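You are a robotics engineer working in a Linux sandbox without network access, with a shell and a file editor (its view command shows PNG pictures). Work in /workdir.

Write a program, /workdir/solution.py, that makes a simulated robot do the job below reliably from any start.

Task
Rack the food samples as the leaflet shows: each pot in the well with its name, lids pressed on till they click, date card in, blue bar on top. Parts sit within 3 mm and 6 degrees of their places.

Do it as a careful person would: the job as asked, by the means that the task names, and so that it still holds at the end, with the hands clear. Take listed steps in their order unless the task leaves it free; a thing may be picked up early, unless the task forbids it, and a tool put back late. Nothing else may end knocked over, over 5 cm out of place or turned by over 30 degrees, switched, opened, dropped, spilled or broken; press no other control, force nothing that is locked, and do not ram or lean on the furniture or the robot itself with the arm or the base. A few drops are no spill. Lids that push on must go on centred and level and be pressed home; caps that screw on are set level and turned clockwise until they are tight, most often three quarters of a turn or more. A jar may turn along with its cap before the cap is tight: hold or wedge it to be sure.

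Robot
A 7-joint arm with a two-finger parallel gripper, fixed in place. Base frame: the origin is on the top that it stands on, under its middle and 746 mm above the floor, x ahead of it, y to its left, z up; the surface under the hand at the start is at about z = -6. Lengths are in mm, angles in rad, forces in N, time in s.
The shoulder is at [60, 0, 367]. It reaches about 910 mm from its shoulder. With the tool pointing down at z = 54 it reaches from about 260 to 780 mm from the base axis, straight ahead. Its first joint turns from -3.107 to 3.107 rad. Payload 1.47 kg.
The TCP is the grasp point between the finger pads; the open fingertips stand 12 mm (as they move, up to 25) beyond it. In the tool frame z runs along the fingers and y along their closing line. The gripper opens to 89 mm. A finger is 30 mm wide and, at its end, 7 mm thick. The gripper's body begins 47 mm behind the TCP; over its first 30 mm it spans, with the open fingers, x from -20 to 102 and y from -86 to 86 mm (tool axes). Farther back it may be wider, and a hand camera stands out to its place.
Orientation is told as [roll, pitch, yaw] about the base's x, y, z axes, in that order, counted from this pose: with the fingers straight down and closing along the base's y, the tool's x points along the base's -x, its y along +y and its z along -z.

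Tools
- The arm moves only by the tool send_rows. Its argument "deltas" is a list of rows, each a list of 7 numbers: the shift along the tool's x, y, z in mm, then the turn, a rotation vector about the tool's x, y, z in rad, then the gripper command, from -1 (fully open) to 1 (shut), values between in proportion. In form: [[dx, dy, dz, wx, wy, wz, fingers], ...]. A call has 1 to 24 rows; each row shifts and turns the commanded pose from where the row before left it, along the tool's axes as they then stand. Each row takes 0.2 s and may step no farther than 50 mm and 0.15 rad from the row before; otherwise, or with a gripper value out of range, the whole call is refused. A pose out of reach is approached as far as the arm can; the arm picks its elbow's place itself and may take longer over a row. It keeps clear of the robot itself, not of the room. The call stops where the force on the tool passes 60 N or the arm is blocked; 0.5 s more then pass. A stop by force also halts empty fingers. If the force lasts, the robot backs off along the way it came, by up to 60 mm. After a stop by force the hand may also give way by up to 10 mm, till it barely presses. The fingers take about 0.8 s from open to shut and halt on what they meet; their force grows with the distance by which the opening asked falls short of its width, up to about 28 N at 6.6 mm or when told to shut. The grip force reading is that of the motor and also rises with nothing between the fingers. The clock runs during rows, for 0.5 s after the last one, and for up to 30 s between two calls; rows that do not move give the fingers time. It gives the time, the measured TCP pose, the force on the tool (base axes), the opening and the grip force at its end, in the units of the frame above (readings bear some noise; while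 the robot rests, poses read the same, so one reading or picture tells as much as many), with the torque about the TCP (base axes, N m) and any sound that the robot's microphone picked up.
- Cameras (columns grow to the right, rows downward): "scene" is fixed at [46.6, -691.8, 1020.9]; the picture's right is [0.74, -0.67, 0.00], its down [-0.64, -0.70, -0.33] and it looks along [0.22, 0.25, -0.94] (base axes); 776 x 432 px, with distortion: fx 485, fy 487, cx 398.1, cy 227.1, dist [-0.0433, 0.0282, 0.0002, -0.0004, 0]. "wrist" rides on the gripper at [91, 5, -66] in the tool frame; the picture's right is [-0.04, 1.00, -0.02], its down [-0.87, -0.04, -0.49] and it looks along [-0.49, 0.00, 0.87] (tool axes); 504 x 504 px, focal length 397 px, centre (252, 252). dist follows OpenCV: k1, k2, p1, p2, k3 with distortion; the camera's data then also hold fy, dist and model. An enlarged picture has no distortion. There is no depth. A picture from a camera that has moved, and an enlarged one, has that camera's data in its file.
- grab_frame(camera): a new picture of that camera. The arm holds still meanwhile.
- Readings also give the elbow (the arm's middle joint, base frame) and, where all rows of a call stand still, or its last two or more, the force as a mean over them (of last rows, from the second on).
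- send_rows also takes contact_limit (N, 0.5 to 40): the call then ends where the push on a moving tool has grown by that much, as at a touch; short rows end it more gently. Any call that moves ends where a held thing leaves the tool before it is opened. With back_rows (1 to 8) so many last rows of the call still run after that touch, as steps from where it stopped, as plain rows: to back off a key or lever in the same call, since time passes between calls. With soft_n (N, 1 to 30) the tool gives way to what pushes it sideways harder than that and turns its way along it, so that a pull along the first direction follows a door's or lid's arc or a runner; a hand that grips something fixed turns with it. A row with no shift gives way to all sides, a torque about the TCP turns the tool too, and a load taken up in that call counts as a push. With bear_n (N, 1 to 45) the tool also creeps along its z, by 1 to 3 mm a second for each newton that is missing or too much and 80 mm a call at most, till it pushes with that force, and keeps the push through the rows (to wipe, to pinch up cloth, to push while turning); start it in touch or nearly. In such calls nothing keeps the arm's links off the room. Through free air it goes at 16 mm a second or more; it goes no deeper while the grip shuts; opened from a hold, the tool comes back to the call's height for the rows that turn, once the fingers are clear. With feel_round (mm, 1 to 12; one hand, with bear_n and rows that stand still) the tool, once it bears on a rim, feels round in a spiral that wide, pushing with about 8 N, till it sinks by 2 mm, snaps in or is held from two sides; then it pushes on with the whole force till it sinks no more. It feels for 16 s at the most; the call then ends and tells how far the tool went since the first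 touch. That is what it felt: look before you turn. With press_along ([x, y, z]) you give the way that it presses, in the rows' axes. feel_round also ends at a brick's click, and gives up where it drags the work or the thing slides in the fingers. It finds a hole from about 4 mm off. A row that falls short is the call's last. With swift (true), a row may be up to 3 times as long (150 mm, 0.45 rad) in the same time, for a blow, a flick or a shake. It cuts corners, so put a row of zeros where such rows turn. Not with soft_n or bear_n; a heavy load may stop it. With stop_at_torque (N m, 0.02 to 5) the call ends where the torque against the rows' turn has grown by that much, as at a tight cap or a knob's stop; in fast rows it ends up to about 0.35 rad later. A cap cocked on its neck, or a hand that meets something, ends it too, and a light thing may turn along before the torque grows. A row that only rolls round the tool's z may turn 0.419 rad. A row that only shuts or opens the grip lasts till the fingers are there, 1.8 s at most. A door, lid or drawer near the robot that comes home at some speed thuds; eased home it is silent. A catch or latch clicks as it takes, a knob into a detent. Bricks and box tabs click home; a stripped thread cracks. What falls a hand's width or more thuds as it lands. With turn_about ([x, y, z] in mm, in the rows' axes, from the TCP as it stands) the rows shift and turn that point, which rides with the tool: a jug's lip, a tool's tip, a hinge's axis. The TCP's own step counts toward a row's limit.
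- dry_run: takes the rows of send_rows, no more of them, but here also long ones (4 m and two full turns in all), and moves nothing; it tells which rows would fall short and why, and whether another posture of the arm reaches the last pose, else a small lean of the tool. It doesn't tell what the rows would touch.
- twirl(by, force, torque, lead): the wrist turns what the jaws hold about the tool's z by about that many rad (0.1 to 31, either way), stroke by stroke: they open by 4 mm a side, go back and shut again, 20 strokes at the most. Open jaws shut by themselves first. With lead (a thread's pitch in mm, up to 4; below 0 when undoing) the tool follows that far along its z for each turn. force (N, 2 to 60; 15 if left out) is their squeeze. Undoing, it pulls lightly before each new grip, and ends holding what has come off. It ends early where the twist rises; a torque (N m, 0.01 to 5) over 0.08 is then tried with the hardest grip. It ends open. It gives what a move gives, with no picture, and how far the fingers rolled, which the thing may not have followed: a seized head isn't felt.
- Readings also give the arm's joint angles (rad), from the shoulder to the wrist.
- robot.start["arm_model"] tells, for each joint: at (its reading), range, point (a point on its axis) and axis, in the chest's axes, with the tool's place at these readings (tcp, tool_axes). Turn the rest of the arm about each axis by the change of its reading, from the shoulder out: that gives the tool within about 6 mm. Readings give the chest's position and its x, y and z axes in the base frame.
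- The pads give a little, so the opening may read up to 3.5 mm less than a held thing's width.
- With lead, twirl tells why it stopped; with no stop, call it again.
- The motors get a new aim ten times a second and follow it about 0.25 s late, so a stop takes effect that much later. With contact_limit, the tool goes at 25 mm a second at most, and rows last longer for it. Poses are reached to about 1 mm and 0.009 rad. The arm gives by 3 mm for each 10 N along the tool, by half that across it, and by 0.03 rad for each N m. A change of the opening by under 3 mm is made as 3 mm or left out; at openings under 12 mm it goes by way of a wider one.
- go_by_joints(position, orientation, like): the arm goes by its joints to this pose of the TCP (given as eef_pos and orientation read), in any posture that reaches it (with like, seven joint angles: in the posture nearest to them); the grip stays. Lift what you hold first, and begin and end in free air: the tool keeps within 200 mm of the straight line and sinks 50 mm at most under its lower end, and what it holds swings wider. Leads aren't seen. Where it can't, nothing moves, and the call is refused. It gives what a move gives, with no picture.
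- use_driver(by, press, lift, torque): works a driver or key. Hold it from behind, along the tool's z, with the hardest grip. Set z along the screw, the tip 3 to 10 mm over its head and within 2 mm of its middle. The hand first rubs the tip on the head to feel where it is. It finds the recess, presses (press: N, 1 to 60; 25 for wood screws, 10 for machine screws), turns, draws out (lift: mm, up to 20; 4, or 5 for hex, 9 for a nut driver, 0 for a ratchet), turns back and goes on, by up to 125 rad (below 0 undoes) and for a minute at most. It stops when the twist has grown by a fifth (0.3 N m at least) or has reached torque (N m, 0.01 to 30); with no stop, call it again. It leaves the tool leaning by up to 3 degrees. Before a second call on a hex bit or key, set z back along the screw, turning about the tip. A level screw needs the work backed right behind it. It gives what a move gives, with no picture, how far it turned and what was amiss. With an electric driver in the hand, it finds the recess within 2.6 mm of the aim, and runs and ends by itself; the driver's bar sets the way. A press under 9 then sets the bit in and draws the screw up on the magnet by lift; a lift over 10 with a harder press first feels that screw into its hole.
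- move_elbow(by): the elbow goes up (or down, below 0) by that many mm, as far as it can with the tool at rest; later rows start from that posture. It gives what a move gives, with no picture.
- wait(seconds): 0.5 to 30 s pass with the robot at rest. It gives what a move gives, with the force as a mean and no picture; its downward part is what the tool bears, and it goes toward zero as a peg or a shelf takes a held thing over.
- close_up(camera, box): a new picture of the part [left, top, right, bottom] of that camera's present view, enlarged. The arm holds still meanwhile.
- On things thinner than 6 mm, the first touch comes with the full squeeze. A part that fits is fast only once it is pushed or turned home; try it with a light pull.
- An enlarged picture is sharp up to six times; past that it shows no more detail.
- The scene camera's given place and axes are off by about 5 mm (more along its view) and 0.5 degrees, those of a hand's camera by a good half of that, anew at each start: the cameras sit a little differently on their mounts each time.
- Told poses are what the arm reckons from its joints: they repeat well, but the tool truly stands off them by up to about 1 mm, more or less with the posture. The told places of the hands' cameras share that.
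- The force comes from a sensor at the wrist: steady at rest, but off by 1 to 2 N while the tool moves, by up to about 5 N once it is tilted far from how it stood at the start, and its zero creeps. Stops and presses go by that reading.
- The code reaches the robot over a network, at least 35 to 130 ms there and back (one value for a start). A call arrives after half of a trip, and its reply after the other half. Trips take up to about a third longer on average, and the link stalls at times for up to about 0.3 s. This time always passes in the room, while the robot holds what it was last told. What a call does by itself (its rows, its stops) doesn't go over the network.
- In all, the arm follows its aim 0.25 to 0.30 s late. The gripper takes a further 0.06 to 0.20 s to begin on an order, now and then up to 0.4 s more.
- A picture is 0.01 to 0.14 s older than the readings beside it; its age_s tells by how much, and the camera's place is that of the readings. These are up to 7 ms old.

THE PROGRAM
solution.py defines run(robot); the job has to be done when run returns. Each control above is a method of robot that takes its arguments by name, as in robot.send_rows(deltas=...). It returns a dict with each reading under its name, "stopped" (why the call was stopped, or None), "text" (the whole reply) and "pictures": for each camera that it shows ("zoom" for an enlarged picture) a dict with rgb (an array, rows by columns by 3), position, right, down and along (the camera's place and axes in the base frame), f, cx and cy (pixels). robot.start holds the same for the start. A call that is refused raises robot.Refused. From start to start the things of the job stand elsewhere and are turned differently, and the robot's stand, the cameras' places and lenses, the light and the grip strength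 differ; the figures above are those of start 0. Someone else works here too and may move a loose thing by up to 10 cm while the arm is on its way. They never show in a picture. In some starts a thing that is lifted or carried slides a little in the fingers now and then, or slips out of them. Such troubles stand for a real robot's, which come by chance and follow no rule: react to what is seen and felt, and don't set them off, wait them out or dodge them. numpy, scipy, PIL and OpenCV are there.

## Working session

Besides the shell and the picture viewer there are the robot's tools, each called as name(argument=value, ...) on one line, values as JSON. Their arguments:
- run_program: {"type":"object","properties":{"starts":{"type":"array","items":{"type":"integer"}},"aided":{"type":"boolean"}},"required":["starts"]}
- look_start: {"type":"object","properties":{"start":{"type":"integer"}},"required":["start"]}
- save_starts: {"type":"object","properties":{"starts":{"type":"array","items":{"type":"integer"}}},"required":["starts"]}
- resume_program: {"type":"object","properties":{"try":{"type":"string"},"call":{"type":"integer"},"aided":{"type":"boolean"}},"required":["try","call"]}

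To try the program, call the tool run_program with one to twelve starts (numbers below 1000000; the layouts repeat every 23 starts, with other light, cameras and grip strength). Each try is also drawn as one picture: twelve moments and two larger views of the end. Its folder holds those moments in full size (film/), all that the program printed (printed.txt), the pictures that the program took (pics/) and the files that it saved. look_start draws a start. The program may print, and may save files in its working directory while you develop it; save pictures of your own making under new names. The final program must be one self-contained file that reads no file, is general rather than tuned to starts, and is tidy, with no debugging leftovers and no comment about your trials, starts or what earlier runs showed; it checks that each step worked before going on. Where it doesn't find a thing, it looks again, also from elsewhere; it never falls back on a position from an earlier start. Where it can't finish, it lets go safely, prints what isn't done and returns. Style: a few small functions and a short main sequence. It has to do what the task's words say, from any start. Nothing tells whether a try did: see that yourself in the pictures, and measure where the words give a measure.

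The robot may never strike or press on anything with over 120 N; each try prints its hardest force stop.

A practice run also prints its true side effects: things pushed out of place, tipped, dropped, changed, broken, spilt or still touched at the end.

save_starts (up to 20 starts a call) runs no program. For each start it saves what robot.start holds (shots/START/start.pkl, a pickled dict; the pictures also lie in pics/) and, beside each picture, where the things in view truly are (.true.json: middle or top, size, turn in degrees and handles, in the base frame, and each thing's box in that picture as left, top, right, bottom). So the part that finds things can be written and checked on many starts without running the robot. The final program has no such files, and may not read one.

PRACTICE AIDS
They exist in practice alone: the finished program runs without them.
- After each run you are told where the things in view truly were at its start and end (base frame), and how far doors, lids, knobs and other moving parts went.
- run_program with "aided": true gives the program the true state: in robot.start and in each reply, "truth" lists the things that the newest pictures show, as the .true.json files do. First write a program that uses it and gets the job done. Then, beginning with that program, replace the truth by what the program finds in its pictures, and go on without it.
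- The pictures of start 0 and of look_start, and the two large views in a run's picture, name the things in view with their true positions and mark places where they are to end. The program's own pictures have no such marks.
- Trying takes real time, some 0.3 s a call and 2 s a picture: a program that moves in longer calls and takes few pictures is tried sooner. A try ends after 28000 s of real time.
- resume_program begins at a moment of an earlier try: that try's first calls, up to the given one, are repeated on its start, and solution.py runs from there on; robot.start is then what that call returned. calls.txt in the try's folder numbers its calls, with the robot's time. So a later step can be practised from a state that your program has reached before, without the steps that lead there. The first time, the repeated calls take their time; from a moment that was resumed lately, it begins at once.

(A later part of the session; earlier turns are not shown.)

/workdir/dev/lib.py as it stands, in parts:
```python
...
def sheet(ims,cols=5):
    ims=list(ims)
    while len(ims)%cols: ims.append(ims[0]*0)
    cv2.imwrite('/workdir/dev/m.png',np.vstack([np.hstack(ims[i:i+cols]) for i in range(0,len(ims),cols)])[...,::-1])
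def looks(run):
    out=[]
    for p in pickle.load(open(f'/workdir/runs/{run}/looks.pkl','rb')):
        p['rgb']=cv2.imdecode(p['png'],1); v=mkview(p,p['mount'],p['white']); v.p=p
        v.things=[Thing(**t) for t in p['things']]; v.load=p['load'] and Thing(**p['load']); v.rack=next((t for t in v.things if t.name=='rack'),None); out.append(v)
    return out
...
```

```bash
cd /workdir/dev; cat src/f_bench.py src/g_task.py; cat dbg.py; cat show.sh mk.sh
```

```text
# ---------------------------------------------------------------- the robot at its table


class Bench:
    """The arm, its camera, and what is known of the things on the table."""

    def __init__(self, robot):
        self.arm, self.mount, self.white = Arm(robot), np.zeros(6), 1.0
        self.things, self.rack = [Thing("robot", np.zeros(3))], None
        self.held = self.load = None
        camera = robot.start["pictures"]["wrist"]
        self.eye, self.gaze = np.array([camera["position"] - self.arm.at, camera["along"]]) @ self.arm.axes

    def named(self, *names):
        return [thing for thing in self.things if thing.name in names]

    def besides(self, thing):
        return [other for other in self.things if other is not thing]

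    def look(self):
        self.arm.rest()
        picture = self.arm.robot.grab_frame(camera="wrist")["pictures"]["wrist"]
        return View(dict(picture, tcp=self.arm.at), self.arm.axes, self.arm.reply["opening"], self.mount, self.white)

    def sight(self, point, distance, heading, pitch):
        """The pose that puts a point in the middle of the picture."""
        pose = np.r_[point, heading, pitch]
        return shifted(pose, -axes(pose) @ (self.eye + distance * self.gaze))

    def look_down(self, point, height):
        """A view of a point from as straight above as is easy for the arm."""
        radius, angle = np.clip(bearing(point), [230, -2.3], [800, 1.8])
        aside = radius - np.clip(radius, 440, 700)
        pitch = np.arctan2(-self.gaze[0], self.gaze[2]) + np.arctan2(aside, height)
        if self.arm.at[2] < 300:
            self.go(self.perch(self.arm.at))
        self.arm.unwind(self.sight(SHOULDER * [1, 1, 0] + radius * way(angle), np.hypot(height, aside), angle, pitch))
        return self.look()

    def go(self, goal):
        """Moves to a pose clear of all things; close to the robot's stand it goes straight out and in."""
        stops = [self.arm.pose, goal]
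        if np.linalg.norm((goal - stops[0])[:2]) > 40:
            stops[1:1] = [shifted(pose, (260 - bearing(pose)[0]) * way(bearing(pose)[1]))
                          for pose in stops if bearing(pose)[0] < 220]
        self.arm.move(np.vstack([route(start, end, self.things, self.arm.reply["opening"], self.load)
                                 for start, end in zip(stops, stops[1:])]), 48.0)

    @staticmethod
    def perch(near):
        """An easy pose above all things."""
        angle = np.clip(bearing(near)[1], -2.0, 1.7)
        return np.r_[SHOULDER + 510 * way(angle) - 22 * UP, angle, 0.0]

    def ease_elbow(self, toward):
        """Puts the arm into its plain posture, if it is high up or its elbow has drifted aside."""
        if self.arm.at[2] < 300 and abs(self.arm.reply["joint angles"][2]) > 0.9:
            self.go(self.perch(self.arm.at))
        if self.arm.at[2] > 300:
            self.arm.unwind(self.perch(toward))


def find_rack(bench):
    """Finds and measures the rack, and reads which food each well is for."""
    bench.arm.move(shifted(bench.arm.pose, (350 - bench.arm.at[2]) * UP))
    start = bearing(bench.arm.pose)[1]
    for angle in sorted(np.arange(-2.0, 1.9, 0.4), key=lambda angle: abs(angle - 0.7 * start)):
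        rack = spot_rack(bench.look_down(SHOULDER + 480 * way(angle), 700))
        if rack is None:
            continue
        middle = rack.at(WELLS[2])
        views = [bench.look_down(middle, 650), bench.look_down(middle, 450)]
        for twist in (-2.1, -0.7, 0.7, 2.1):
            bench.arm.unwind(bench.sight(middle, 300, bearing(middle)[1] + twist, 0.0))
            views.append(bench.look())
        rack, mount, match = calibrate(views, rack)
        if match > 0.85:
            bench.rack, bench.mount, bench.white = rack, mount, white_of(views[1], rack)
            bench.things.append(rack)
            return read_strips(views, rack, bench.white)
    raise Trouble("the rack was not found")


def overview(bench, shift=0.0):
    """Views from above all round the rack."""
    places = [(0, -150), (-330, -130), (-330, 130), (0, 170), (300, 130), (300, -150)]
    return [bench.look_down(bench.rack.at([x * (1 + shift), y * (1 + shift), 0]), 600) for x, y in places]


def survey(bench):
    """Notes where the leaflet and the loose things are."""
    wanted = [*FOODS, *["lid"] * 5, "stand", "bar"]
    for shift in (0.0, 0.5, -0.4):
        views = overview(bench, shift)
        if not bench.named("leaflet"):
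            bench.things.append(spot_leaflet(views, bench.rack))
        for kind in ("lid", "bar", "pot", "stand"):
            for thing in spot(views, bench.rack, kind, bench.things):
                if thing.name in wanted:
                    wanted.remove(thing.name)
                    bench.things.append(thing)
        if not wanted:
            bench.things.append(card_in(*bench.named("stand"), bench.rack))
            return
    raise Trouble("not found: " + ", ".join(wanted))


def card_in(stand, rack):
    """The card in its stand, its print toward the rack's front."""
    return Thing("card", stand.at([0, 0, 3.85]), rack.yaw + wrap(2 * (stand.yaw - rack.yaw)) / 2, stand.scale)


# ---------------------------------------------------------------- taking and placing

# Where a thing ends on the rack: the height of its foot, and the height at which it first meets its seat.
SEATS = {"pot": (11.0, BLOCK_TOP), "lid": (57.0, 67.0), "card": (10.0, SLOT[2]), "bar": (69.0, 89.0)}
ON_TABLE = {"pot": (8, 8, 0, 0, 0, 0), "lid": (8, 8, 0, 0, 0, 0), "stand": (8, 8, 0, 0.2, 0, 0),
            "bar": (8, 8, 0, 0.1, 0, 0), "rack": (3, 3, 0, 0.02, 0, 0)}
# How far under a thing's width the fingers are told to shut: the pots are thin and crack in a hard grip.
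SQUEEZE = {"pot": 4.5, "lid": 6.0, "card": 9.0, "bar": 8.0}
TRIES = 6


def settle(thing, found):
    thing.foot, thing.yaw, thing.pitch, thing.roll = found.foot, found.yaw, found.pitch, found.roll


def recognise(bench, thing, view):
    """Measures a thing in a view: at its known place, or else wherever it shows. None if it does not."""
    fixed = bench.named("robot", "rack", "leaflet") + [other for other in bench.besides(thing) if other.kind == thing.kind]
    guesses = [other for other in spot([view], bench.rack, thing.kind, fixed) if other.name == thing.name]
    for guess, least in [(guess, 0.45) for guess in guesses[:1]] + [(thing, 0.6)]:
        found, match = refine(guess, [view], ON_TABLE[thing.kind])
        if match > least:
            return found
    return None


def search(bench, thing):
    """Looks for a thing that is not where it was: from above its place, then all round."""
    for views in (lambda: [bench.look_down(thing.foot, 480)], lambda: overview(bench), lambda: overview(bench, 0.5)):
        for view in views():
            found = recognise(bench, thing, view)
            if found:
                return found
    raise Trouble(f"the {thing.name} was not found")


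def measure_card(stand, rack, view):
    tries = [refine(card_in(stand, rack).nudged([0, 0, 0, 0, 0, lean]), [view], (1.5, 1, 0, 0.02, 0, 0.03), (3, 2, 1.2))
             for lean in (-0.055, 0.055)]
    return max(tries, key=lambda pair: pair[1])[0]


def approach(bench, thing, seat):
    """Comes over a thing and measures it there, till it lies as expected. Gives the load and the grasp."""
    marker = bench.named("stand")[0] if thing.kind == "card" else thing
    bench.arm.grip(jaws_for(thing, 11))
    for _ in range(TRIES):
        load, grasp, onward = plan_grasp(thing, seat, bench.besides(thing))
        bench.ease_elbow(grasp)
        bench.go(backed(grasp, HOVER))
        view, before = bench.look(), marker.foot
        found = recognise(bench, marker, view)
        settle(marker, found or search(bench, marker))
        if thing.kind == "card":
            settle(thing, card_in(marker, bench.rack))
        if found and np.linalg.norm(marker.foot - before) < 8:
            heading = grasp[3] if thing.kind in ("pot", "lid") else grasp[3] + wrap(2 * (thing.yaw - grasp[3])) / 2
            return load, poses_for(load, thing.foot, heading), onward
    raise Trouble(f"the {thing.name} could not be measured")


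def take(bench, thing, load, grasp):
    """Closes the fingers on a thing and lifts it off its place."""
    arm, width = bench.arm, jaws_for(thing, 0)
    arm.move(backed(grasp, HOVER - 10))
    if arm.touch(grasp, 8.0, 5.0) and np.linalg.norm(arm.at - grasp[:3]) > 2.5:
        raise Trouble(f"the fingers met something at the {thing.name}")
    if arm.grip(max(width - SQUEEZE[thing.kind], 0)) > width + 3 or not arm.holds:
        raise Trouble(f"the {thing.name} is not between the fingers")
    bench.held, bench.load = thing, load
    bench.things.remove(thing)
    arm.move(shifted(grasp, (30 if thing.kind == "card" else 8) * UP), 8.0)


def check_load(bench, view):
    """Measures how the load now sits in the fingers: as it was taken, unless a slide or a tilt fits far better."""
    if not bench.arm.holds:
        raise Trouble(f"the {bench.load.name} has slipped out")
    pose = bench.arm.pose
    held = in_room(bench.load, pose)
    shift, twist = 1.0 * (held.kind != "pot"), 0.05 * (held.kind == "bar")
    found, best = refine(held, [view], (0.3, 1, 0.3 * shift, twist, 0, 0), (2.5, 1.5, 1))
    for slide, tilt in product((0, 5, 10, 15), (0, -0.15, 0.15)):
        other, match = refine(held.nudged([0, 0, -slide, 0, tilt, 0]), [view], (shift, 1, 4, twist, 0.08, 0), (3, 2, 1))
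        if match > best + 0.1 and (np.linalg.norm(other.foot - found.foot) > 3 or abs(other.pitch - found.pitch) > 0.07):
            found, best = other, match
    bench.load = in_hand(found, pose)
    bench.load.foot[1] = 0.0


def lower(bench, pose, slack):
    """Lowers the load till it rests, and tells how far it stays above the pose."""
    bench.arm.touch(shifted(pose, -slack * UP), 4.0, 2.5)
    return bench.arm.at[2] - pose[2]


def release(bench):
    """Opens the fingers, lifts them off and notes where the load was left."""
    pose = bench.arm.pose
    settle(bench.held, in_room(bench.load, pose))
    bench.things.append(bench.held)
    bench.arm.grip(jaws_for(bench.held, 6))
    bench.held = bench.load = None
    bench.arm.send(shifted(pose, 45 * UP), 15.0)
    bench.arm.rest()


def set_down(bench):
    """Stands the load on a free spot of the table."""
    thing, place = bench.held, free_spot(np.r_[bench.arm.at[:2], bench.rack.foot[2]], bench.things)
    heading = easiest(poses_for(bench.load, place, HEADINGS), bench.things, jaws_for(thing, 6))[1][3]
    bench.go(poses_for(bench.load, place + 20 * UP, heading))
    lower(bench, poses_for(bench.load, place, heading), 6)
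    release(bench)
    thing.foot[2], thing.pitch = place[2], 0.0


def insert(bench, seat, heading):
    """Brings the load over its seat on the rack, lines it up by sight and lowers it home."""
    arm, rack = bench.arm, bench.rack
    rise = rack.scale * np.diff(SEATS[seat.kind])[0]
    yaw = heading + wrap(2 * (seat.yaw - heading)) / 2
    for _ in range(3):
        bench.go(poses_for(bench.load, seat.foot + (rise + 18) * UP, yaw))
        view = bench.look()
        check_load(bench, view)
        refine(rack, [view], ON_TABLE["rack"], (3, 1.5))
        pose = poses_for(bench.load, seat.foot, yaw)
        arm.move(shifted(pose, (rise + 6) * UP), 10.0)
        if lower(bench, pose, 10) > 3:
            arm.bear(6, feel_round=4)
        if arm.at[2] - pose[2] < 5:
            return
        arm.send(shifted(arm.pose, (pose[2] + rise + 18 - arm.at[2]) * UP), 10.0)
        arm.rest()
    raise Trouble(f"the {seat.name} did not go in")


def recover(bench):
    """Frees the hand after a mishap."""
    arm, thing = bench.arm, bench.held
    if thing and arm.holds:
        return set_down(bench)
    if thing:
        release(bench)
        thing.foot[2], thing.pitch = bench.rack.foot[2], 0.0
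    else:
        arm.grip(arm.reply["opening"] + 12)
        arm.send(backed(arm.pose, 40), 15.0)
        arm.rest()


def bring(bench, thing, place):
    """Puts a thing at its place (x, y on the rack), trying again after a mishap."""
    for _ in range(TRIES):
        seat = Thing(thing.name, bench.rack.at([*place[:2], SEATS[thing.kind][0]]),
                     bench.rack.yaw + np.pi / 2 * (thing.kind == "bar"), thing.scale)
        try:
            load, grasp, onward = approach(bench, thing, seat)
            take(bench, thing, load, grasp)
            if onward is None:
                set_down(bench)
                continue
            insert(bench, seat, onward[3])
            release(bench)
            refine(seat, [bench.look()], (2, 2, 2, 0, 0, 0), (3, 2, 1.2))
            return
        except Trouble:
            recover(bench)
    raise Trouble(f"the {thing.name} is not in its place")


def press(bench, lid):
    """Presses a lid with the shut fingers, harder and harder, till it clicks."""
    arm, top = bench.arm, lid.at([0, 0, 13.5])
    tips = [Thing("lid", -fingertip(0.0) * UP - [15 * np.sign(pitch), 0, 0], pitch=pitch) for pitch in PITCHES[4:13]]
    poses = np.vstack([poses_for(tip, top, HEADINGS) for tip in tips])
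    pose = poses[np.argmin(effort(poses, bench.besides(lid), 0.0) + 15 * np.abs(poses[:, 4]) + 5 * (poses[:, 4] != 0)
                           + 0.2 * np.abs(spin(poses) - spin(arm.pose)))]
    arm.grip(0.0)
    bench.go(shifted(pose, 12 * UP))
    lower(bench, pose, 6)
    pose = arm.pose
    for depth in (7, 10, 12.5, 14.5, 16, 17.5):
        if "snap" in arm.sounds or arm.send(shifted(pose, -depth * UP), 1.5):
            break
    arm.move(shifted(pose, 40 * UP), 12.0)
    if "snap" not in arm.sounds:
        raise Trouble("a lid did not click")


def run(robot):
    bench, left = Bench(robot), ["pots", "lids", "date card", "bar"]
    try:
        foods = find_rack(bench)
        survey(bench)
        for food, well in zip(foods, WELLS):
            bring(bench, *bench.named(food), well)
        left.remove("pots")
        for lid, pot in zip(bench.named("lid"), bench.named(*foods)):
            bench.arm.sounds = ""
            bring(bench, lid, bench.rack.local(pot.foot))
            press(bench, lid)
        left.remove("lids")
        bring(bench, *bench.named("card"), SLOT)
        left.remove("date card")
        bring(bench, *bench.named("bar"), WELLS[2])
        bench.look_down(bench.rack.foot, 450)
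    except Trouble as trouble:
        print(f"Stopped: {trouble}. Not done: {', '.join(left)}.")


# ======== DEV ONLY
import pickle, sys as _sys, time as _time, traceback
np.set_printoptions(suppress=True, precision=2, linewidth=220)
_log = open('log.txt', 'w'); _S = dict(truth=[], pics=[], known=[], n=0, bench=None)
def L(*a):
    print(*a, file=_log); _log.flush()
def _f(a, n=1): return str(np.round(np.asarray(a, float), n).tolist()).replace(', ', ' ')
_KEY = {'card': 'date', 'rack': 'rack', 'stand': 'stand', 'bar': 'bar', 'lid': 'lid', 'leaflet': 'leaf'}
def _err(t):
    c = t.at([0, -2, 44.4] if t.kind == 'rack' else [0, 0, max(b[6] for b in SOLIDS[t.kind]) / 2])
    ts = [u for u in _S['truth'] if _KEY.get(t.name, t.name) in u['name']]
    if not ts: return '-'
    u = min(ts, key=lambda u: np.linalg.norm(c - u['centre']))
    return f"err{_f((c - u['centre']) @ turn(t.yaw))} tilt {np.degrees(t.pitch):.1f}/{np.degrees(t.roll):.1f} true {u.get('tilt')}" + (f" dyaw {np.degrees(wrap(4 * (t.yaw - np.radians(u['yaw']))) / 4):.1f}" if t.kind not in ('pot', 'lid') else '')
class _Robot:
    def __init__(s, r): s.r = r; s.start = r.start; s.Refused = r.Refused
    def __getattr__(s, name):
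        def call(**k):
            r = getattr(s.r, name)(**k); _S['n'] += 1
            if name == 'grab_frame':
                _S['truth'] = r.get('truth', [])
                for t in _S['truth']:
                    old = [u for u in _S['known'] if u['name'] == t['name']]
                    o = min(old, key=lambda u: np.linalg.norm(np.subtract(u['centre'], t['centre'])), default=None)
                    d = o and np.linalg.norm(np.subtract(o['centre'], t['centre']))
                    if o is None or ('lid' in t['name'] and d > 4): _S['known'].append(dict(t))
                    else:
                        if d > 3: L('      moved', t['name'], o['centre'], t['centre'], 'tilt', t.get('tilt'))
                        o.update(t)
            elif 'eef_pos' in r:
                if r.get('heard'): _S['F'] = r['ft_force']
                if r.get('heard') not in (None, 'snap'): L('!! HEARD', r['heard'])
                o = {a: b for a, b in k.items() if a in ('contact_limit', 'bear_n', 'feel_round', 'soft_n')}
                L(f"    #{_S['n']} {name[:4]} {len(k.get('deltas', []))} {o or ''} t{r['time']:.0f} {_f(r['eef_pos'])} {_f(r['orientation'], 2)} F{_f(r['ft_force'], 0)} w{r['opening']}/{r['grasp_force']:.0f} q{_f(r['joint angles'])}", r.get('heard') or '', ('STOP ' + r['stopped'][:170]) if r['stopped'] else '')
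            return r
        return call
def _wrap(name, post=None):
    fn = globals()[name]
    def inner(*a, **k):
        L(name, *[x.name for x in a if isinstance(x, Thing)])
        if name in ('check_load', 'recognise') and _S['pics']: _S['pics'][-1]['tag'] = name
        try: out = fn(*a, **k)
        except Trouble as e:
            L('!! TROUBLE in', name, e); raise
        if post: post(out, *a)
        return out
    globals()[name] = inner
for _n in ('search', 'approach', 'take', 'release', 'set_down', 'insert', 'recover', 'bring'): _wrap(_n)
_wrap('press', lambda o, b, *a: L('  -> pressed', _S.get('F')))
_wrap('survey', lambda o, b: L('  ', [(t.name, _f(t.foot[:2], 0), round(float(getattr(t, 'score', 0)), 2)) for t in b.things]))
_wrap('calibrate', lambda o, *a: L('  cal', _err(o[0]), round(o[0].scale, 3), _f(o[1]), round(o[2], 2)))
_wrap('recognise', lambda o, *a: L('  ->', o and _err(o)))
_wrap('lower', lambda o, *a: L('  -> above', round(o, 1)))
_wrap('plan_grasp', lambda o, *a: L('  ->', _f(o[1], 2), 'stretch', round(stretch(o[1])), 'spin', round(spin(o[1]), 1), 'regrasp' if o[2] is None else ''))
_wrap('check_load', lambda o, b, *a: L('  -> load', b.load.name, _f(b.load.foot), _err(in_room(b.load, b.arm.pose))))
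_refine = refine
def refine(thing, views, *a, **k):
    o = _refine(thing, views, *a, **k)
    L('      refine', thing.name, 'd', _f(thing.local(o[0].foot)), f'm {o[1]:.2f}', _err(o[0]))
    return o
_look = Bench.look
def _look2(b):
    v = _look(b); cp = lambda t: t and dict(name=t.name, foot=t.foot.copy(), yaw=t.yaw, scale=t.scale, pitch=t.pitch, roll=t.roll)
    p = dict(v.picture, at=b.arm.at, axes=b.arm.axes, pose=b.arm.pose, opening=b.arm.reply['opening'], truth=_S['truth'], mount=b.mount, white=b.white, load=cp(b.load), things=[cp(t) for t in b.things], tag=_sys._getframe(1).f_code.co_name, call=_S['n'])
    p['png'] = cv2.imencode('.png', p.pop('rgb'))[1]; _S['pics'].append(p); L(f"    look {len(_S['pics']) - 1} #{_S['n']}")
    return v
Bench.look = _look2
_run = run
def run(robot):
    t0 = _time.process_time()
    try: _run(_Robot(robot))
    except Exception: L(traceback.format_exc()); print(traceback.format_exc()[-600:])
    L('cpu', _time.process_time() - t0); pickle.dump(_S['pics'], open('looks.pkl', 'wb'))
#!/bin/bash
# compact summary of logs
for d in "$@"; do echo "== $d"; grep -h -E -- "-> (load|above|pressed)|HEARD|feel_round|cal err|TROUBLE|Error|regrasp|'bear_n': 45|^search|left the tool" /workdir/runs/$d/log.txt | sed -E "s/.*'feel_round.* t[0-9]+ (\[[^]]*\]).*STOP stopped in row [0-9]+: (.{22}).*/FEEL \2/; s/.*'bear_n': 45.*(F\[[^]]*\]).*\] ([a-z]*) .*/PRESS \1 \2/; s/.*stretch.*regrasp/REGRASP/; s/  -> (load )?//; s/ tilt//; s/\/0.0 true/ t/; s/\.0\b//g; s/^([a-z]+) \[[^]]*\] err/\1 /" | grep -v "^    #" | cut -c1-130 | awk '{printf "%s | ", $0} END {print ""}'; done
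#!/bin/sh
# mk.sh [final] : builds solution.py (with the debug wrapper unless "final")
cd /workdir/dev
if [ "$1" = final ]; then cat src/*.py | grep -v '# DEV$' > ../solution.py; else cat src/*.py dbg.py > ../solution.py; fi
python3 -m py_compile ../solution.py && wc -l ../solution.py
```

```bash
cd /workdir; n=$(grep -n "^bring card" runs/015_start7/log.txt | head -1 | cut -d: -f1); tail -n +$n runs/015_start7/log.txt | grep -v "refine card" | cut -c1-260 | head -110
```

```text
bring card
approach card card
    #254 send 1  t426 [511.3 -24.9 128.3] [-0.0 0.01 2.6] F[0.0 1.0 0.0] w25.0/0 q[0.3 0.3 -0.4 2.3 0.2 0.5 0.3]  
plan_grasp card card
  -> [637.52 -40.38 95.56 5.61 0.0] stretch 504 spin -0.6 
    #255 send 6  t428 [636.5 -41.0 165.6] [0.0 0.0 2.46] F[0.0 2.0 0.0] w25.0/0 q[0.2 0.6 -0.4 1.8 0.3 0.8 0.4]  
    #256 send 1  t428 [636.3 -41.1 165.9] [0.0 0.01 2.46] F[0.0 1.0 0.0] w25.0/0 q[0.2 0.6 -0.4 1.8 0.3 0.8 0.4]  
    look 43 #257
recognise stand
      refine stand d [-1.1 1.6 0.0] m 0.81 err[-0.9 0.5 -1.3] tilt 0.0/0.0 true 0 dyaw -0.1
  -> err[-0.9 0.5 -1.3] tilt 0.0/0.0 true 0 dyaw -0.1
take card card
    #258 send 1  t430 [638.8 -40.8 156.3] [-0.0 0.01 2.45] F[0.0 1.0 0.0] w25.0/0 q[0.2 0.6 -0.4 1.8 0.3 0.8 0.4]  
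    #259 send 13 {'contact_limit': 8.0} t433 [639.0 -41.5 96.0] [0.0 0.01 2.45] F[0.0 1.0 0.0] w25.0/0 q[0.2 0.7 -0.3 1.8 0.3 0.7 0.4]  
    #260 send 1  t434 [639.1 -41.6 96.1] [0.0 0.01 2.45] F[0.0 1.0 1.0] w2.7/17 q[0.2 0.7 -0.3 1.8 0.3 0.7 0.4]  
    #261 send 4  t436 [638.5 -41.3 125.5] [0.0 0.01 2.45] F[0.0 1.0 0.0] w2.7/18 q[0.2 0.7 -0.3 1.8 0.3 0.8 0.4]  
insert card
    #262 send 14  t439 [443.9 72.0 142.8] [0.0 0.0 2.56] F[0.0 1.0 0.0] w2.7/18 q[0.5 0.1 -0.3 2.5 0.1 0.5 0.7]  
    #263 send 1  t440 [444.2 71.8 142.7] [0.0 0.0 2.56] F[0.0 1.0 0.0] w2.7/17 q[0.5 0.1 -0.3 2.5 0.1 0.5 0.7]  
      moved date card [637.0, -42.0, 53.0] [443.0, 73.0, 100.0] tilt 0
    look 44 #264
check_load
  -> load card [15.6 0.0 -93.0] err[8.5 -0.3 0.3] tilt -10.0/0.0 true 0 dyaw -0.4
      refine rack d [-0.3 -0.8 0.0] m 0.41 err[-0.7 -1.0 -1.0] tilt 0.0/0.0 true 0 dyaw -0.5
    #265 send 2  t441 [442.6 71.3 129.4] [-0.0 -0.16 2.56] F[0.0 1.0 0.0] w2.7/18 q[0.5 0.2 -0.3 2.4 0.3 0.7 0.5]  
lower
    #266 send 17 {'contact_limit': 4.0} t443 [442.7 71.4 122.6] [0.0 -0.16 2.56] F[0.0 1.0 0.0] w2.7/17 q[0.5 0.2 -0.3 2.4 0.3 0.6 0.5]  STOP stopped in row 5: the force on the tool changed by as much as was asked; the commanded pose now lies on the row's line
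  -> above 22.5
    #267 send 3 {'bear_n': 6, 'feel_round': 4} t448 [442.6 69.7 117.9] [0.0 -0.18 2.56] F[0.0 1.0 4.0] w2.7/18 q[0.4 0.2 -0.3 2.4 0.3 0.6 0.5]  STOP stopped in row 3: it sank and bears again, or is held from two sides; the commanded pose is now the measured on
    #268 send 3  t449 [441.4 69.2 140.7] [0.0 -0.18 2.55] F[0.0 1.0 0.0] w2.7/18 q[0.4 0.2 -0.3 2.4 0.3 0.7 0.5]  
    #269 send 1  t450 [441.6 69.2 140.5] [0.0 -0.18 2.55] F[0.0 1.0 0.0] w2.7/17 q[0.4 0.2 -0.3 2.4 0.3 0.7 0.5]  
    #270 send 3  t451 [442.5 70.1 142.1] [0.0 -0.17 2.56] F[0.0 1.0 0.0] w2.7/17 q[0.5 0.2 -0.3 2.4 0.3 0.7 0.5]  
    #271 send 1  t452 [442.6 70.1 142.1] [0.0 -0.17 2.56] F[0.0 1.0 0.0] w2.7/18 q[0.5 0.2 -0.3 2.4 0.3 0.7 0.5]  
      moved date card [443.0, 73.0, 100.0] [436.0, 75.0, 98.0] tilt 10
    look 45 #272
check_load
  -> load card [15.6 0.0 -93.0] err[7.7 -0.5 1.2] tilt -0.3/0.0 true 10 dyaw -0.2
      refine rack d [-0.6 -0.7 0.0] m 0.37 err[-0.9 -0.8 -1.0] tilt 0.0/0.0 true 0 dyaw -0.4
    #273 send 2  t453 [442.6 70.0 130.2] [0.0 -0.17 2.56] F[0.0 1.0 0.0] w2.7/17 q[0.4 0.2 -0.3 2.4 0.3 0.7 0.5]  
lower
    #274 send 17 {'contact_limit': 4.0} t455 [443.7 71.2 121.3] [-0.0 -0.17 2.56] F[0.0 1.0 3.0] w2.7/18 q[0.4 0.2 -0.3 2.4 0.3 0.6 0.5]  STOP stopped in row 7: the force on the tool changed by as much as was asked; the commanded pose now lies on the row's lin
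  -> above 21.2
    #275 send 3 {'bear_n': 6, 'feel_round': 4} t468 [443.6 65.5 116.5] [0.0 -0.18 2.63] F[-1.0 1.0 4.0] w2.7/18 q[0.4 0.3 -0.3 2.4 0.3 0.7 0.4]  STOP stopped in row 3: it sank and bears again, or is held from two sides; the commanded pose is now the measured o
    #276 send 3  t470 [443.4 65.0 141.2] [0.0 -0.18 2.63] F[0.0 1.0 0.0] w2.7/18 q[0.4 0.2 -0.3 2.4 0.2 0.7 0.5]  
    #277 send 1  t470 [443.5 64.9 141.3] [0.0 -0.18 2.63] F[0.0 1.0 0.0] w2.7/17 q[0.4 0.2 -0.3 2.4 0.2 0.7 0.5]  
    #278 send 3  t472 [443.2 70.3 141.5] [0.0 -0.18 2.56] F[-0.0 1.0 0.0] w2.7/18 q[0.4 0.2 -0.3 2.4 0.3 0.7 0.5]  
    #279 send 1  t473 [443.2 70.1 141.5] [0.0 -0.18 2.56] F[-0.0 1.0 0.0] w2.7/18 q[0.4 0.2 -0.3 2.4 0.3 0.7 0.5]  
    look 46 #280
check_load
  -> load card [3.6 0.0 -91.4] err[2.9 -0.2 6.8] tilt 7.6/0.0 true 11 dyaw -0.1
      refine rack d [-0.8 -0.8 0.0] m 0.39 err[-1.0 -1.0 -1.0] tilt 0.0/0.0 true 0 dyaw 0.1
    #281 send 2  t474 [443.3 70.6 128.2] [0.0 -0.05 2.56] F[-0.0 2.0 3.0] w2.7/17 q[0.5 0.2 -0.3 2.5 0.2 0.5 0.6]  
lower
    #282 send 17 {'contact_limit': 4.0} t478 [443.2 71.6 87.9] [-0.0 -0.05 2.56] F[-0.0 4.0 4.0] w2.7/18 q[0.4 0.3 -0.2 2.5 0.3 0.4 0.5]  
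  -> above -9.4
release
    #283 send 1  t479 [444.1 71.8 88.9] [-0.0 -0.04 2.57] F[0.0 3.0 3.0] w15.6/1 q[0.4 0.3 -0.2 2.5 0.3 0.4 0.5]  
    #284 send 4  t481 [442.6 71.4 131.6] [0.0 -0.05 2.57] F[0.0 1.0 -0.0] w14.8/0 q[0.5 0.2 -0.3 2.5 0.2 0.5 0.6]  
    #285 send 1  t482 [442.8 71.6 131.5] [0.0 -0.05 2.57] F[0.0 1.0 -0.0] w14.8/0 q[0.5 0.2 -0.3 2.5 0.2 0.5 0.6]  
    #286 send 1  t482 [442.8 71.6 131.5] [0.0 -0.05 2.57] F[0.0 1.0 0.0] w14.8/0 q[0.5 0.2 -0.3 2.5 0.2 0.5 0.6]  
      moved date card [436.0, 75.0, 95.0] [464.0, 89.0, 24.0] tilt 63
    look 47 #287
bring bar
approach bar bar
    #288 send 1  t484 [442.8 71.6 131.5] [0.0 -0.05 2.57] F[0.0 1.0 0.0] w42.9/0 q[0.5 0.2 -0.3 2.5 0.2 0.5 0.6]  
plan_grasp bar bar
  -> [362.14 -65.33 33.14 0.9 0.0] stretch 249 spin 1.1 
    #289 send 13  t487 [361.9 -65.1 103.7] [-0.0 0.0 -2.24] F[-0.0 1.0 0.0] w42.9/0 q[0.3 0.0 -0.5 2.8 0.1 0.3 -1.2]  
    #290 send 1  t488 [361.9 -65.1 103.6] [-0.0 0.0 -2.24] F[-0.0 1.0 0.0] w42.9/0 q[0.3 0.0 -0.5 2.8 0.1 0.3 -1.2]  
      moved date card [464.0, 89.0, 24.0] [475.0, 106.0, 18.0] tilt 68
    look 48 #291
recognise bar
      refine bar d [-1.8 0.0 0.0] m 0.94 err[-0.9 1.6 -2.0] tilt 0.0/0.0 true 0 dyaw 0.1
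  -> err[-0.9 1.6 -2.0] tilt 0.0/0.0 true 0 dyaw 0.1
take bar bar
    #292 send 1  t489 [362.2 -66.4 93.4] [-0.0 0.0 -2.25] F[0.0 1.0 0.0] w42.9/0 q[0.3 0.1 -0.5 2.8 0.2 0.3 -1.2]  
    #293 send 13 {'contact_limit': 8.0} t493 [362.2 -65.5 33.7] [-0.0 -0.0 -2.25] F[-0.0 1.0 0.0] w42.9/0 q[-0.0 0.4 -0.1 2.7 0.6 0.0 -1.5]  
    #294 send 1  t494 [361.9 -65.5 33.6] [-0.0 -0.0 -2.25] F[0.0 1.0 0.0] w22.2/17 q[-0.0 0.4 -0.1 2.7 0.6 0.0 -1.5]  
    #295 send 1  t495 [361.7 -65.0 41.9] [-0.0 -0.0 -2.25] F[0.0 1.0 -0.0] w22.2/17 q[0.1 0.3 -0.1 2.7 0.6 0.1 -1.6]  
insert bar
    #296 send 10  t498 [419.2 35.9 134.7] [-0.0 -0.0 -2.15] F[0.0 1.0 -0.0] w22.2/16 q[0.6 0.1 -0.5 2.6 0.1 0.5 -0.9]  
    #297 send 1  t498 [419.2 35.7 134.9] [-0.0 0.0 -2.15] F[0.0 1.0 -0.0] w22.2/17 q[0.6 0.1 -0.5 2.6 0.1 0.5 -0.9]  
      moved keeper bar [364.0, -66.0, 13.0] [420.0, 36.0, 114.0] tilt 0
    look 49 #298
check_load
      refine bar d [-0.3 -0.0 -0.2] m 0.67 err[-0.9 0.5 -1.5] tilt 0.0/0.0 true 0 dyaw -0.4
      refine bar d [1.3 0.0 0.7] m 0.93 err[-0.7 0.5 -0.7] tilt -4.7/0.0 true 0 dyaw -0.3
      refine bar d [-0.9 -0.0 1.4] m 0.93 err[-0.1 0.5 0.1] tilt -5.3/0.0 true 0 dyaw -0.3
      refine bar d [0.6 0.0 -1.5] m 0.67 err[-1.3 0.5 -2.7] tilt 8.0/0.0 true 0 dyaw -0.3
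      refine bar d [0.2 0.0 1.5] m 0.36 err[-0.8 0.5 -4.9] tilt -1.3/0.0 true 0 dyaw 2.3
      refine bar d [0.0 0.0 0.5] m 0.07 err[0.0 0.5 -5.8] tilt -8.5/0.0 true 0 dyaw -0.6
      refine bar d [2.2 0.0 4.5] m 0.93 err[-1.7 0.5 -2.2] tilt -3.0/0.0 true 0 dyaw -0.3
      refine bar d [-0.5 0.0 2.6] m 0.06 err[-1.0 0.5 -8.8] tilt 0.8/0.0 true 0 dyaw -2.6
      refine bar d [-0.0 -0.0 0.0] m 0.06 err[0.1 0.5 -11.2] tilt -8.6/0.0 true 0 dyaw 0.2
      refine bar d [-0.1 0.0 0.2] m 0.09 err[-1.5 0.4 -11.0] tilt 8.7/0.0 true 0 dyaw -2.0
      refine bar d [-0.1 -0.0 0.5] m 0.04 err[-0.7 0.5 -15.8] tilt 0.2/0.0 true 0 dyaw 0.6
      refine bar d [-0.1 -0.0 -0.8] m 0.09 err[0.2 0.5 -17.0] tilt -8.2/0.0 true 0 dyaw 0.6
      refine bar d [-0.3 0.0 0.6] m 0.08 err[-1.5 0.4 -15.6] tilt 8.9/0.0 true 0 dyaw -1.3
  -> load bar [1.2 0.0 -36.0] err[-0.7 0.5 -0.7] tilt -4.7/0.0 true 0 dyaw -0.3
      refine rack d [-0.2 0.4 0.0] m 0.39 err[-0.5 0.2 -1.0] tilt 0.0/0.0 true 0 dyaw 0.1
    #299 send 2  t501 [419.4 37.2 121.7] [-0.0 -0.09 -2.16] F[0.0 1.0 -1.0] w22.2/18 q[0.6 0.1 -0.4 2.6 -0.0 0.5 -0.8]  
lower
    #300 send 14 {'contact_limit': 4.0} t504 [420.4 36.9 99.0] [-0.0 -0.08 -2.15] F[0.0 1.0 1.0] w22.2/17 q[0.6 0.2 -0.4 2.6 0.1 0.4 -0.9]  STOP stopped in row 11: the force on the tool changed by as much as was asked; the commanded pose now lies on the row's 
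  -> above 2.1
release
    #301 send 1  t505 [420.4 36.9 98.9] [-0.0 -0.08 -2.15] F[-0.0 1.0 0.0] w32.4/0 q[0.6 0.2 -0.4 2.6 0.1 0.4 -0.9]  
    #302 send 4  t506 [420.4 36.8 144.1] [-0.0 -0.08 -2.15] F[0.0 1.0 -0.0] w32.4/0 q[0.6 0.1 -0.5 2.6 -0.1 0.6 -0.8]  
    #303 send 1  t508 [420.7 37.6 144.6] [-0.0 -0.08 -2.15] F[0.0 1.0 0.0] w32.4/0 q[0.6 0.1 -0.5 2.6 -0.1 0.6 -0.8]  
    #304 send 1  t508 [420.5 37.5 144.4] [-0.0 -0.08 -2.15] F[0.0 1.0 0.0] w32.4/0 q[0.6 0.1 -0.5 2.6 -0.1 0.6 -0.8]  
      moved keeper bar [420.0, 36.0, 114.0] [419.0, 36.0, 77.0] tilt 0
```

```bash
cd /workdir; dev/show.sh 015_start21 015_start6; n=$(grep -n "^bring bar" runs/015_start21/log.txt | head -1 | cut -d: -f1); tail -n +$n runs/015_start21/log.txt | cut -c1-260 | head -24;  n=$(grep -n "^bring bar" runs/015_start6/log.txt | head -1 | cut -d: -f1); tail -n +$n runs/015_start6/log.txt | cut -c1-260 | head -24; cat dev/lib.py
```

```text
== 015_start21
  cal err[-1 -0.5 -0.3] 0 t 0 dyaw -0.1 0.952 [1.3 2.6 0.1 -1.7 -2.3 1.2] 0.99 | stew [-0.6 -0.5 -0.5] 0 t 0 | above 0.3 | rice [-1.1 -0.2 -0.5] 0 t 0 | above 0.2 | REGRASP | above 0.1 | peas [-0.4 -0.6 0.1] 0.1 t 0 | above 0.3 | REGRASP | above 0.1 | beetroot [-0.3 -0.5 0.1] 0.1 t 0 | above 0.4 | custard [-1 -0.3 0.2] -0.1 t 0 | above 0.1 | lid [0.1 -0.3 -0.1] 0 t 0 | above 0.6 | above -0.6 | pressed [0, 0.1, 0] | lid [-3.4 -0.2 -4.8] -3.7 t 0 | above -2 | above 2.1 | pressed [-1.3, 6.5, 22.2] | lid [-3.1 0.2 -4] -0.9 t 0 | above -3.5 | above 3.7 | pressed [-2.2, 10.1, 28.5] | lid [-2.4 -0.7 -4.3] -2.4 t 0 | above -3.2 | above 3.3 | pressed [-0.7, 7.4, 19.5] | lid [-2.4 0.3 -4.5] -4 t 0 | above 3.5 | above 3.8 | pressed [-2, 6.6, 18] | card [1.1 0.1 -0] -0.1 t 0 dyaw 0.4 | above 25.8 | FEEL it sank and bears agai | !! TROUBLE in approach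 the bar could not be measured | !! TROUBLE in approach the bar could not be measured | !! TROUBLE in approach the bar could not be measured | !! TROUBLE in approach the bar could not be measured | !! TROUBLE in approach the bar could not be measured | !! TROUBLE in approach the bar could not be measured | !! TROUBLE in bring the bar is not in its place | 
== 015_start6
  cal err[1 0.7 0.8] 0 t 0 dyaw -0.7 1.013 [-0.5 -1.6 0 -1.5 0.7 4.9] 0.99 | stew [1.1 -0.1 1.1] 0.1 t 0 | above 0.1 | rice [1.5 0.2 1.4] -0.2 t 0 | above 1.1 | peas [0.6 0.2 0.4] -0.1 t 0 | above 0.1 | REGRASP | above 1 | beetroot [-0.2 0.1 -0.4] 0.1 t 0 | above -0.4 | custard [0.4 0.3 0.9] 0.1 t 0 | above 0.4 | lid [0.3 0.5 0.1] 0.3 t 0 | above -0.4 | above 0.4 | pressed [-8.5, 3.6, 33.6] | lid [0.1 -0.4 0] 0.1 t 0 | above 7.7 | above 3.5 | pressed [0.6, 1, 1.1] | lid [1 0.2 0.3] -0.1 t 0 | above 0.3 | above -0.3 | pressed [-5.7, 6.8, 35.1] | lid [1 -0.1 0] -0.2 t 0 | above 0.2 | above -0.1 | pressed [-5.5, 6.7, 38.9] | lid [0.4 0.6 0.4] 0 t 0 | above 8.1 | FEEL it sank and bears agai | above -0.2 | pressed [-4.8, 13.4, 38.3] | card [0.4 0.7 0.1] 0.1 t 0 dyaw -0.4 | above 0.9 | !! TROUBLE in approach the bar could not be measured | !! TROUBLE in take the fingers met something at the bar | !! TROUBLE in approach the bar could not be measured | !! TROUBLE in take the bar is not between the fingers | !! TROUBLE in approach the bar could not be measured | !! TROUBLE in approach the bar could not be measured | !! TROUBLE in bring the bar is not in its place | 
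bring bar
approach bar bar
    #304 send 1  t484 [190.1 -387.0 131.2] [0.0 0.01 1.48] F[-0.0 0.0 0.0] w42.9/0 q[-0.8 0.2 -0.4 2.5 0.2 0.5 0.3]  
plan_grasp bar bar
  -> [37.76 -350.73 35.31 3.1 0.0] stretch 288 spin -1.5 
    #305 send 14  t487 [38.0 -350.4 105.9] [-0.0 0.0 -0.04] F[-0.0 -0.0 0.0] w42.9/0 q[-0.9 0.2 -0.6 2.7 0.3 0.3 1.3]  
    #306 send 1  t488 [38.1 -350.3 106.2] [-0.0 0.0 -0.04] F[-0.0 0.0 -0.0] w42.9/0 q[-0.9 0.2 -0.6 2.7 0.3 0.3 1.3]  
      moved date card [194.0, -384.0, 85.0] [255.0, -394.0, 0.0] tilt 90
    look 48 #307
recognise bar
      refine bar d [-2.2 -0.0 0.0] m 0.83 err[0.1 29.1 0.2] tilt 0.0/0.0 true 0 dyaw -0.0
  -> err[0.1 29.1 0.2] tilt 0.0/0.0 true 0 dyaw -0.0
plan_grasp bar bar
  -> [36.92 -383.06 35.31 3.11 0.0] stretch 319 spin -1.5 
    #308 send 3  t490 [36.8 -383.1 105.9] [-0.0 0.0 -0.04] F[-0.0 0.0 0.0] w42.9/0 q[-1.0 0.3 -0.6 2.6 0.4 0.4 1.3]  
    #309 send 1  t491 [36.9 -382.8 106.0] [-0.0 0.0 -0.04] F[-0.0 0.0 0.0] w42.9/0 q[-1.0 0.3 -0.6 2.6 0.4 0.4 1.3]  
    look 49 #310
recognise bar
      refine bar d [-2.3 -0.0 0.0] m 0.84 err[-0.2 63.2 0.2] tilt 0.0/0.0 true 0 dyaw -0.1
  -> err[-0.2 63.2 0.2] tilt 0.0/0.0 true 0 dyaw -0.1
plan_grasp bar bar
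  -> [35.97 -417.12 35.31 3.11 0.0] stretch 352 spin -1.5 
    #311 send 3  t493 [36.0 -417.3 104.9] [-0.0 0.0 -0.04] F[-0.0 0.0 0.0] w42.9/0 q[-1.0 0.3 -0.6 2.4 0.4 0.5 1.2]  
    #312 send 1  t494 [36.1 -417.0 104.9] [-0.0 0.0 -0.04] F[-0.0 0.0 -0.0] w42.9/0 q[-1.0 0.3 -0.6 2.4 0.4 0.5 1.2]  
bring bar
approach bar bar
    #310 send 1  t505 [284.8 -258.3 156.8] [0.0 -0.0 1.46] F[-0.0 -0.0 1.0] w43.9/0 q[-1.0 -0.1 0.2 2.7 0.0 0.5 0.8]  
plan_grasp bar bar
  -> [130.05 -202.62 39.89 2.9 0.2] stretch 185 spin -2.1 
    #311 send 15  t509 [143.3 -206.6 108.5] [0.0 0.2 -0.24] F[-0.0 0.0 1.0] w43.9/0 q[-1.6 -0.2 0.5 3.0 -0.1 0.5 2.4]  
    #312 send 1  t510 [143.1 -206.5 108.6] [0.0 0.2 -0.24] F[-0.0 0.0 1.0] w43.9/0 q[-1.6 -0.2 0.5 3.0 -0.1 0.4 2.4]  
    look 49 #313
recognise bar
      refine bar d [0.8 2.5 0.0] m 0.84 err[-0.0 70.7 0.5] tilt 0.0/0.0 true 0 dyaw -0.5
  -> err[-0.0 70.7 0.5] tilt 0.0/0.0 true 0 dyaw -0.5
plan_grasp bar bar
  -> [113.32 -270.49 37.4 2.89 0.0] stretch 216 spin -2.0 
    #314 send 4  t512 [113.0 -271.5 107.7] [0.0 0.0 -0.25] F[-0.0 0.0 1.0] w43.9/0 q[-1.6 -0.1 0.2 2.9 0.0 0.3 2.0]  
    #315 send 1  t513 [113.2 -271.1 107.7] [-0.0 0.0 -0.25] F[-1.0 0.0 1.0] w43.9/0 q[-1.6 -0.1 0.2 2.9 0.0 0.3 2.0]  
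    look 50 #316
recognise bar
      refine bar d [-1.6 0.0 0.0] m 0.94 err[-0.2 21.4 0.5] tilt 0.0/0.0 true 0 dyaw -0.4
  -> err[-0.2 21.4 0.5] tilt 0.0/0.0 true 0 dyaw -0.4
plan_grasp bar bar
  -> [124.65 -222.49 38.78 2.89 0.1] stretch 186 spin -2.1 
    #317 send 4  t515 [131.2 -224.4 108.2] [-0.0 0.1 -0.25] F[-0.0 -0.0 1.0] w43.9/0 q[-1.6 -0.2 0.4 3.0 -0.0 0.3 2.2]  
    #318 send 1  t516 [131.3 -224.7 108.1] [-0.0 0.1 -0.25] F[-0.0 -0.0 1.0] w43.9/0 q[-1.6 -0.2 0.4 3.0 -0.0 0.3 2.2]  
    look 51 #319
import glob, pickle, time, sys, os
exec(''.join(open(f).read() for f in sorted(glob.glob('/workdir/dev/src/*.py'))))
np.set_printoptions(suppress=True, precision=2, linewidth=200)
def mkview(p, mount=np.zeros(6), white=1.0):
    v = View(dict(p, tcp=p['at']), p['axes'], p['opening'], mount, white); v.tag = p.get('tag'); return v
def datasets(pat='01[01]_*'):
    for f in sorted(glob.glob(f'/workdir/runs/{pat}/views.pkl')):
        yield (f.split('/')[-2],) + pickle.load(open(f, 'rb'))
def calibrated():
    cal=pickle.load(open('/workdir/dev/cal.pkl','rb'))
    for name,pics,known in datasets():
        foot,yaw,s,m=cal[name]; rack=Thing('rack',foot,yaw,s); w=white_of(mkview(pics[1],m),rack)
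        yield name,[mkview(p,m,w) for p in pics],known,rack
ROBOT=Thing('robot',np.zeros(3))
def overlay(v,things,W=200,out=330,gain=1.3):
    c=v.project(things[0].at([0,0,SOLIDS[things[0].kind][0][6]/2])); k=out/W
    im=cv2.warpAffine(np.clip(v.rgb*gain,0,255).astype(np.uint8),np.c_[np.eye(2)*k,out/2-k*c],(out,out),flags=cv2.INTER_CUBIC)
    for t,col in zip(things,[(0,255,255),(255,0,255),(255,255,0)]):
        for sh,_ in outlines(t,v):
            for p in (v.project(t.outline(sh)[0])-c)*k+out/2: cv2.circle(im,tuple(np.clip(p*4,-9999,9999).round().astype(int).tolist()),4,col,-1,cv2.LINE_AA,2)
    return im
def sheet(ims,cols=5):
    ims=list(ims)
    while len(ims)%cols: ims.append(ims[0]*0)
    cv2.imwrite('/workdir/dev/m.png',np.vstack([np.hstack(ims[i:i+cols]) for i in range(0,len(ims),cols)])[...,::-1])
def looks(run):
    out=[]
    for p in pickle.load(open(f'/workdir/runs/{run}/looks.pkl','rb')):
        p['rgb']=cv2.imdecode(p['png'],1); v=mkview(p,p['mount'],p['white']); v.p=p
        v.things=[Thing(**t) for t in p['things']]; v.load=p['load'] and Thing(**p['load']); v.rack=next((t for t in v.things if t.name=='rack'),None); out.append(v)
    return out
def true_of(v,t):
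    key={'card':'date'}.get(t.name,t.name); h=max(b[6] for b in SOLIDS[t.kind])/2
    u=min((u for u in v.p['truth'] if key in u['name']),key=lambda u:np.linalg.norm(t.at([0,0,h])-u['centre']))
    return Thing(t.name,np.array(u['centre'])-h*t.scale*UP,t.yaw,t.scale),u
```

```bash
cd /workdir/dev; cat > t1.py <<'E'
from lib import *
ims=[]
for run,ids in (('015_start7',(43,44,48,49)),('015_start21',(45,46,47,48))):
    L=looks(run)
    for i in ids: ims.append(np.clip(L[i].rgb,0,255).astype(np.uint8))
sheet(ims,4)
E
python3 t1.py; cd ..;  n=$(grep -n "^bring card" runs/015_start21/log.txt | head -1 | cut -d: -f1); tail -n +$n runs/015_start21/log.txt | grep -v "refine card" | cut -c1-230 | head -34
```

```text
bring card
approach card card
    #285 send 1  t451 [133.1 -493.3 129.7] [-0.0 0.02 1.55] F[-0.0 0.0 -0.0] w25.0/0 q[-1.1 0.4 -0.3 2.1 0.2 0.6 0.0]  
plan_grasp card card
  -> [283.01 -513.7 98.95 -1.97 0.0] stretch 484 spin -0.8 
    #286 send 7  t453 [283.7 -513.8 169.5] [-0.0 0.01 1.16] F[-0.0 0.0 -0.0] w25.0/0 q[-0.8 0.5 -0.3 1.9 0.2 0.8 0.7]  
    #287 send 1  t454 [283.1 -513.8 169.4] [-0.0 0.01 1.16] F[0.0 -0.0 0.0] w25.0/0 q[-0.8 0.5 -0.3 1.9 0.2 0.8 0.7]  
    look 45 #288
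recognise stand
      refine stand d [0.9 0.1 0.0] m 0.96 err[0.5 0.5 -0.1] tilt 0.0/0.0 true 0 dyaw -0.4
  -> err[0.5 0.5 -0.1] tilt 0.0/0.0 true 0 dyaw -0.4
take card card
    #289 send 1  t455 [283.7 -517.2 159.0] [-0.0 0.01 1.11] F[0.0 0.0 0.0] w25.0/0 q[-0.8 0.5 -0.4 1.8 0.3 0.8 0.7]  
    #290 send 13 {'contact_limit': 8.0} t458 [283.9 -517.3 99.4] [-0.0 0.01 1.11] F[-0.0 0.0 -0.0] w25.0/0 q[-0.9 0.7 -0.3 1.8 0.3 0.7 0.7]  
    #291 send 1  t460 [283.9 -517.3 99.3] [-0.0 0.01 1.11] F[-0.0 0.0 0.0] w2.9/26 q[-0.9 0.7 -0.3 1.8 0.3 0.7 0.7]  
    #292 send 4  t461 [283.6 -517.2 128.9] [-0.0 0.01 1.11] F[-0.0 0.0 0.0] w2.9/26 q[-0.9 0.6 -0.3 1.8 0.3 0.7 0.7]  
insert card
    #293 send 11  t464 [185.8 -385.6 146.5] [-0.0 0.0 1.47] F[-0.0 0.0 -0.0] w2.9/25 q[-0.8 0.1 -0.4 2.5 0.1 0.5 0.3]  
    #294 send 1  t465 [186.0 -385.8 146.5] [-0.0 0.0 1.47] F[-0.0 0.0 -0.0] w2.9/26 q[-0.8 0.1 -0.4 2.5 0.1 0.5 0.3]  
      moved date card [282.0, -516.0, 55.0] [186.0, -385.0, 102.0] tilt 0
    look 46 #295
check_load
  -> load card [0.2 0.0 -96.9] err[1.1 0.1 -0.0] tilt -0.1/0.0 true 0 dyaw 0.4
      refine rack d [0.8 -1.1 0.0] m 0.41 err[-3.4 -0.8 -0.3] tilt 0.0/0.0 true 0 dyaw -0.2
    #296 send 2  t466 [185.8 -385.0 135.1] [0.0 0.01 1.47] F[0.0 0.0 -0.0] w2.9/25 q[-0.8 0.2 -0.4 2.5 0.1 0.5 0.3]  
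lower
    #297 send 17 {'contact_limit': 4.0} t468 [186.2 -385.8 130.7] [0.0 0.01 1.47] F[-0.0 -0.0 2.0] w2.9/25 q[-0.8 0.2 -0.4 2.5 0.1 0.5 0.3]  STOP stopped in row 4: the force on the tool changed by as much as was asked; the command
  -> above 25.8
    #298 send 3 {'bear_n': 6, 'feel_round': 4} t478 [191.5 -386.2 87.5] [-0.05 0.01 1.48] F[2.0 0.0 3.0] w2.9/26 q[-1.0 0.3 -0.2 2.5 0.4 0.3 0.1]  STOP stopped in row 3: it sank and bears again, or is held from two sides; the comm
release
    #299 send 1  t479 [190.8 -386.3 87.7] [-0.05 0.01 1.48] F[1.0 -0.0 2.0] w15.4/0 q[-1.0 0.3 -0.2 2.5 0.4 0.3 0.1]  
    #300 send 4  t480 [190.3 -387.2 131.7] [-0.0 0.01 1.48] F[-0.0 0.0 0.0] w14.7/0 q[-0.8 0.2 -0.4 2.5 0.1 0.5 0.3]  
    #301 send 1  t481 [190.2 -387.0 131.2] [0.0 0.01 1.48] F[-0.0 0.0 0.0] w14.7/0 q[-0.8 0.2 -0.4 2.5 0.2 0.5 0.3]  
    #302 send 1  t482 [190.2 -387.0 131.2] [0.0 0.01 1.48] F[-0.0 0.0 -0.0] w14.7/0 q[-0.8 0.2 -0.4 2.5 0.2 0.5 0.3]  
```

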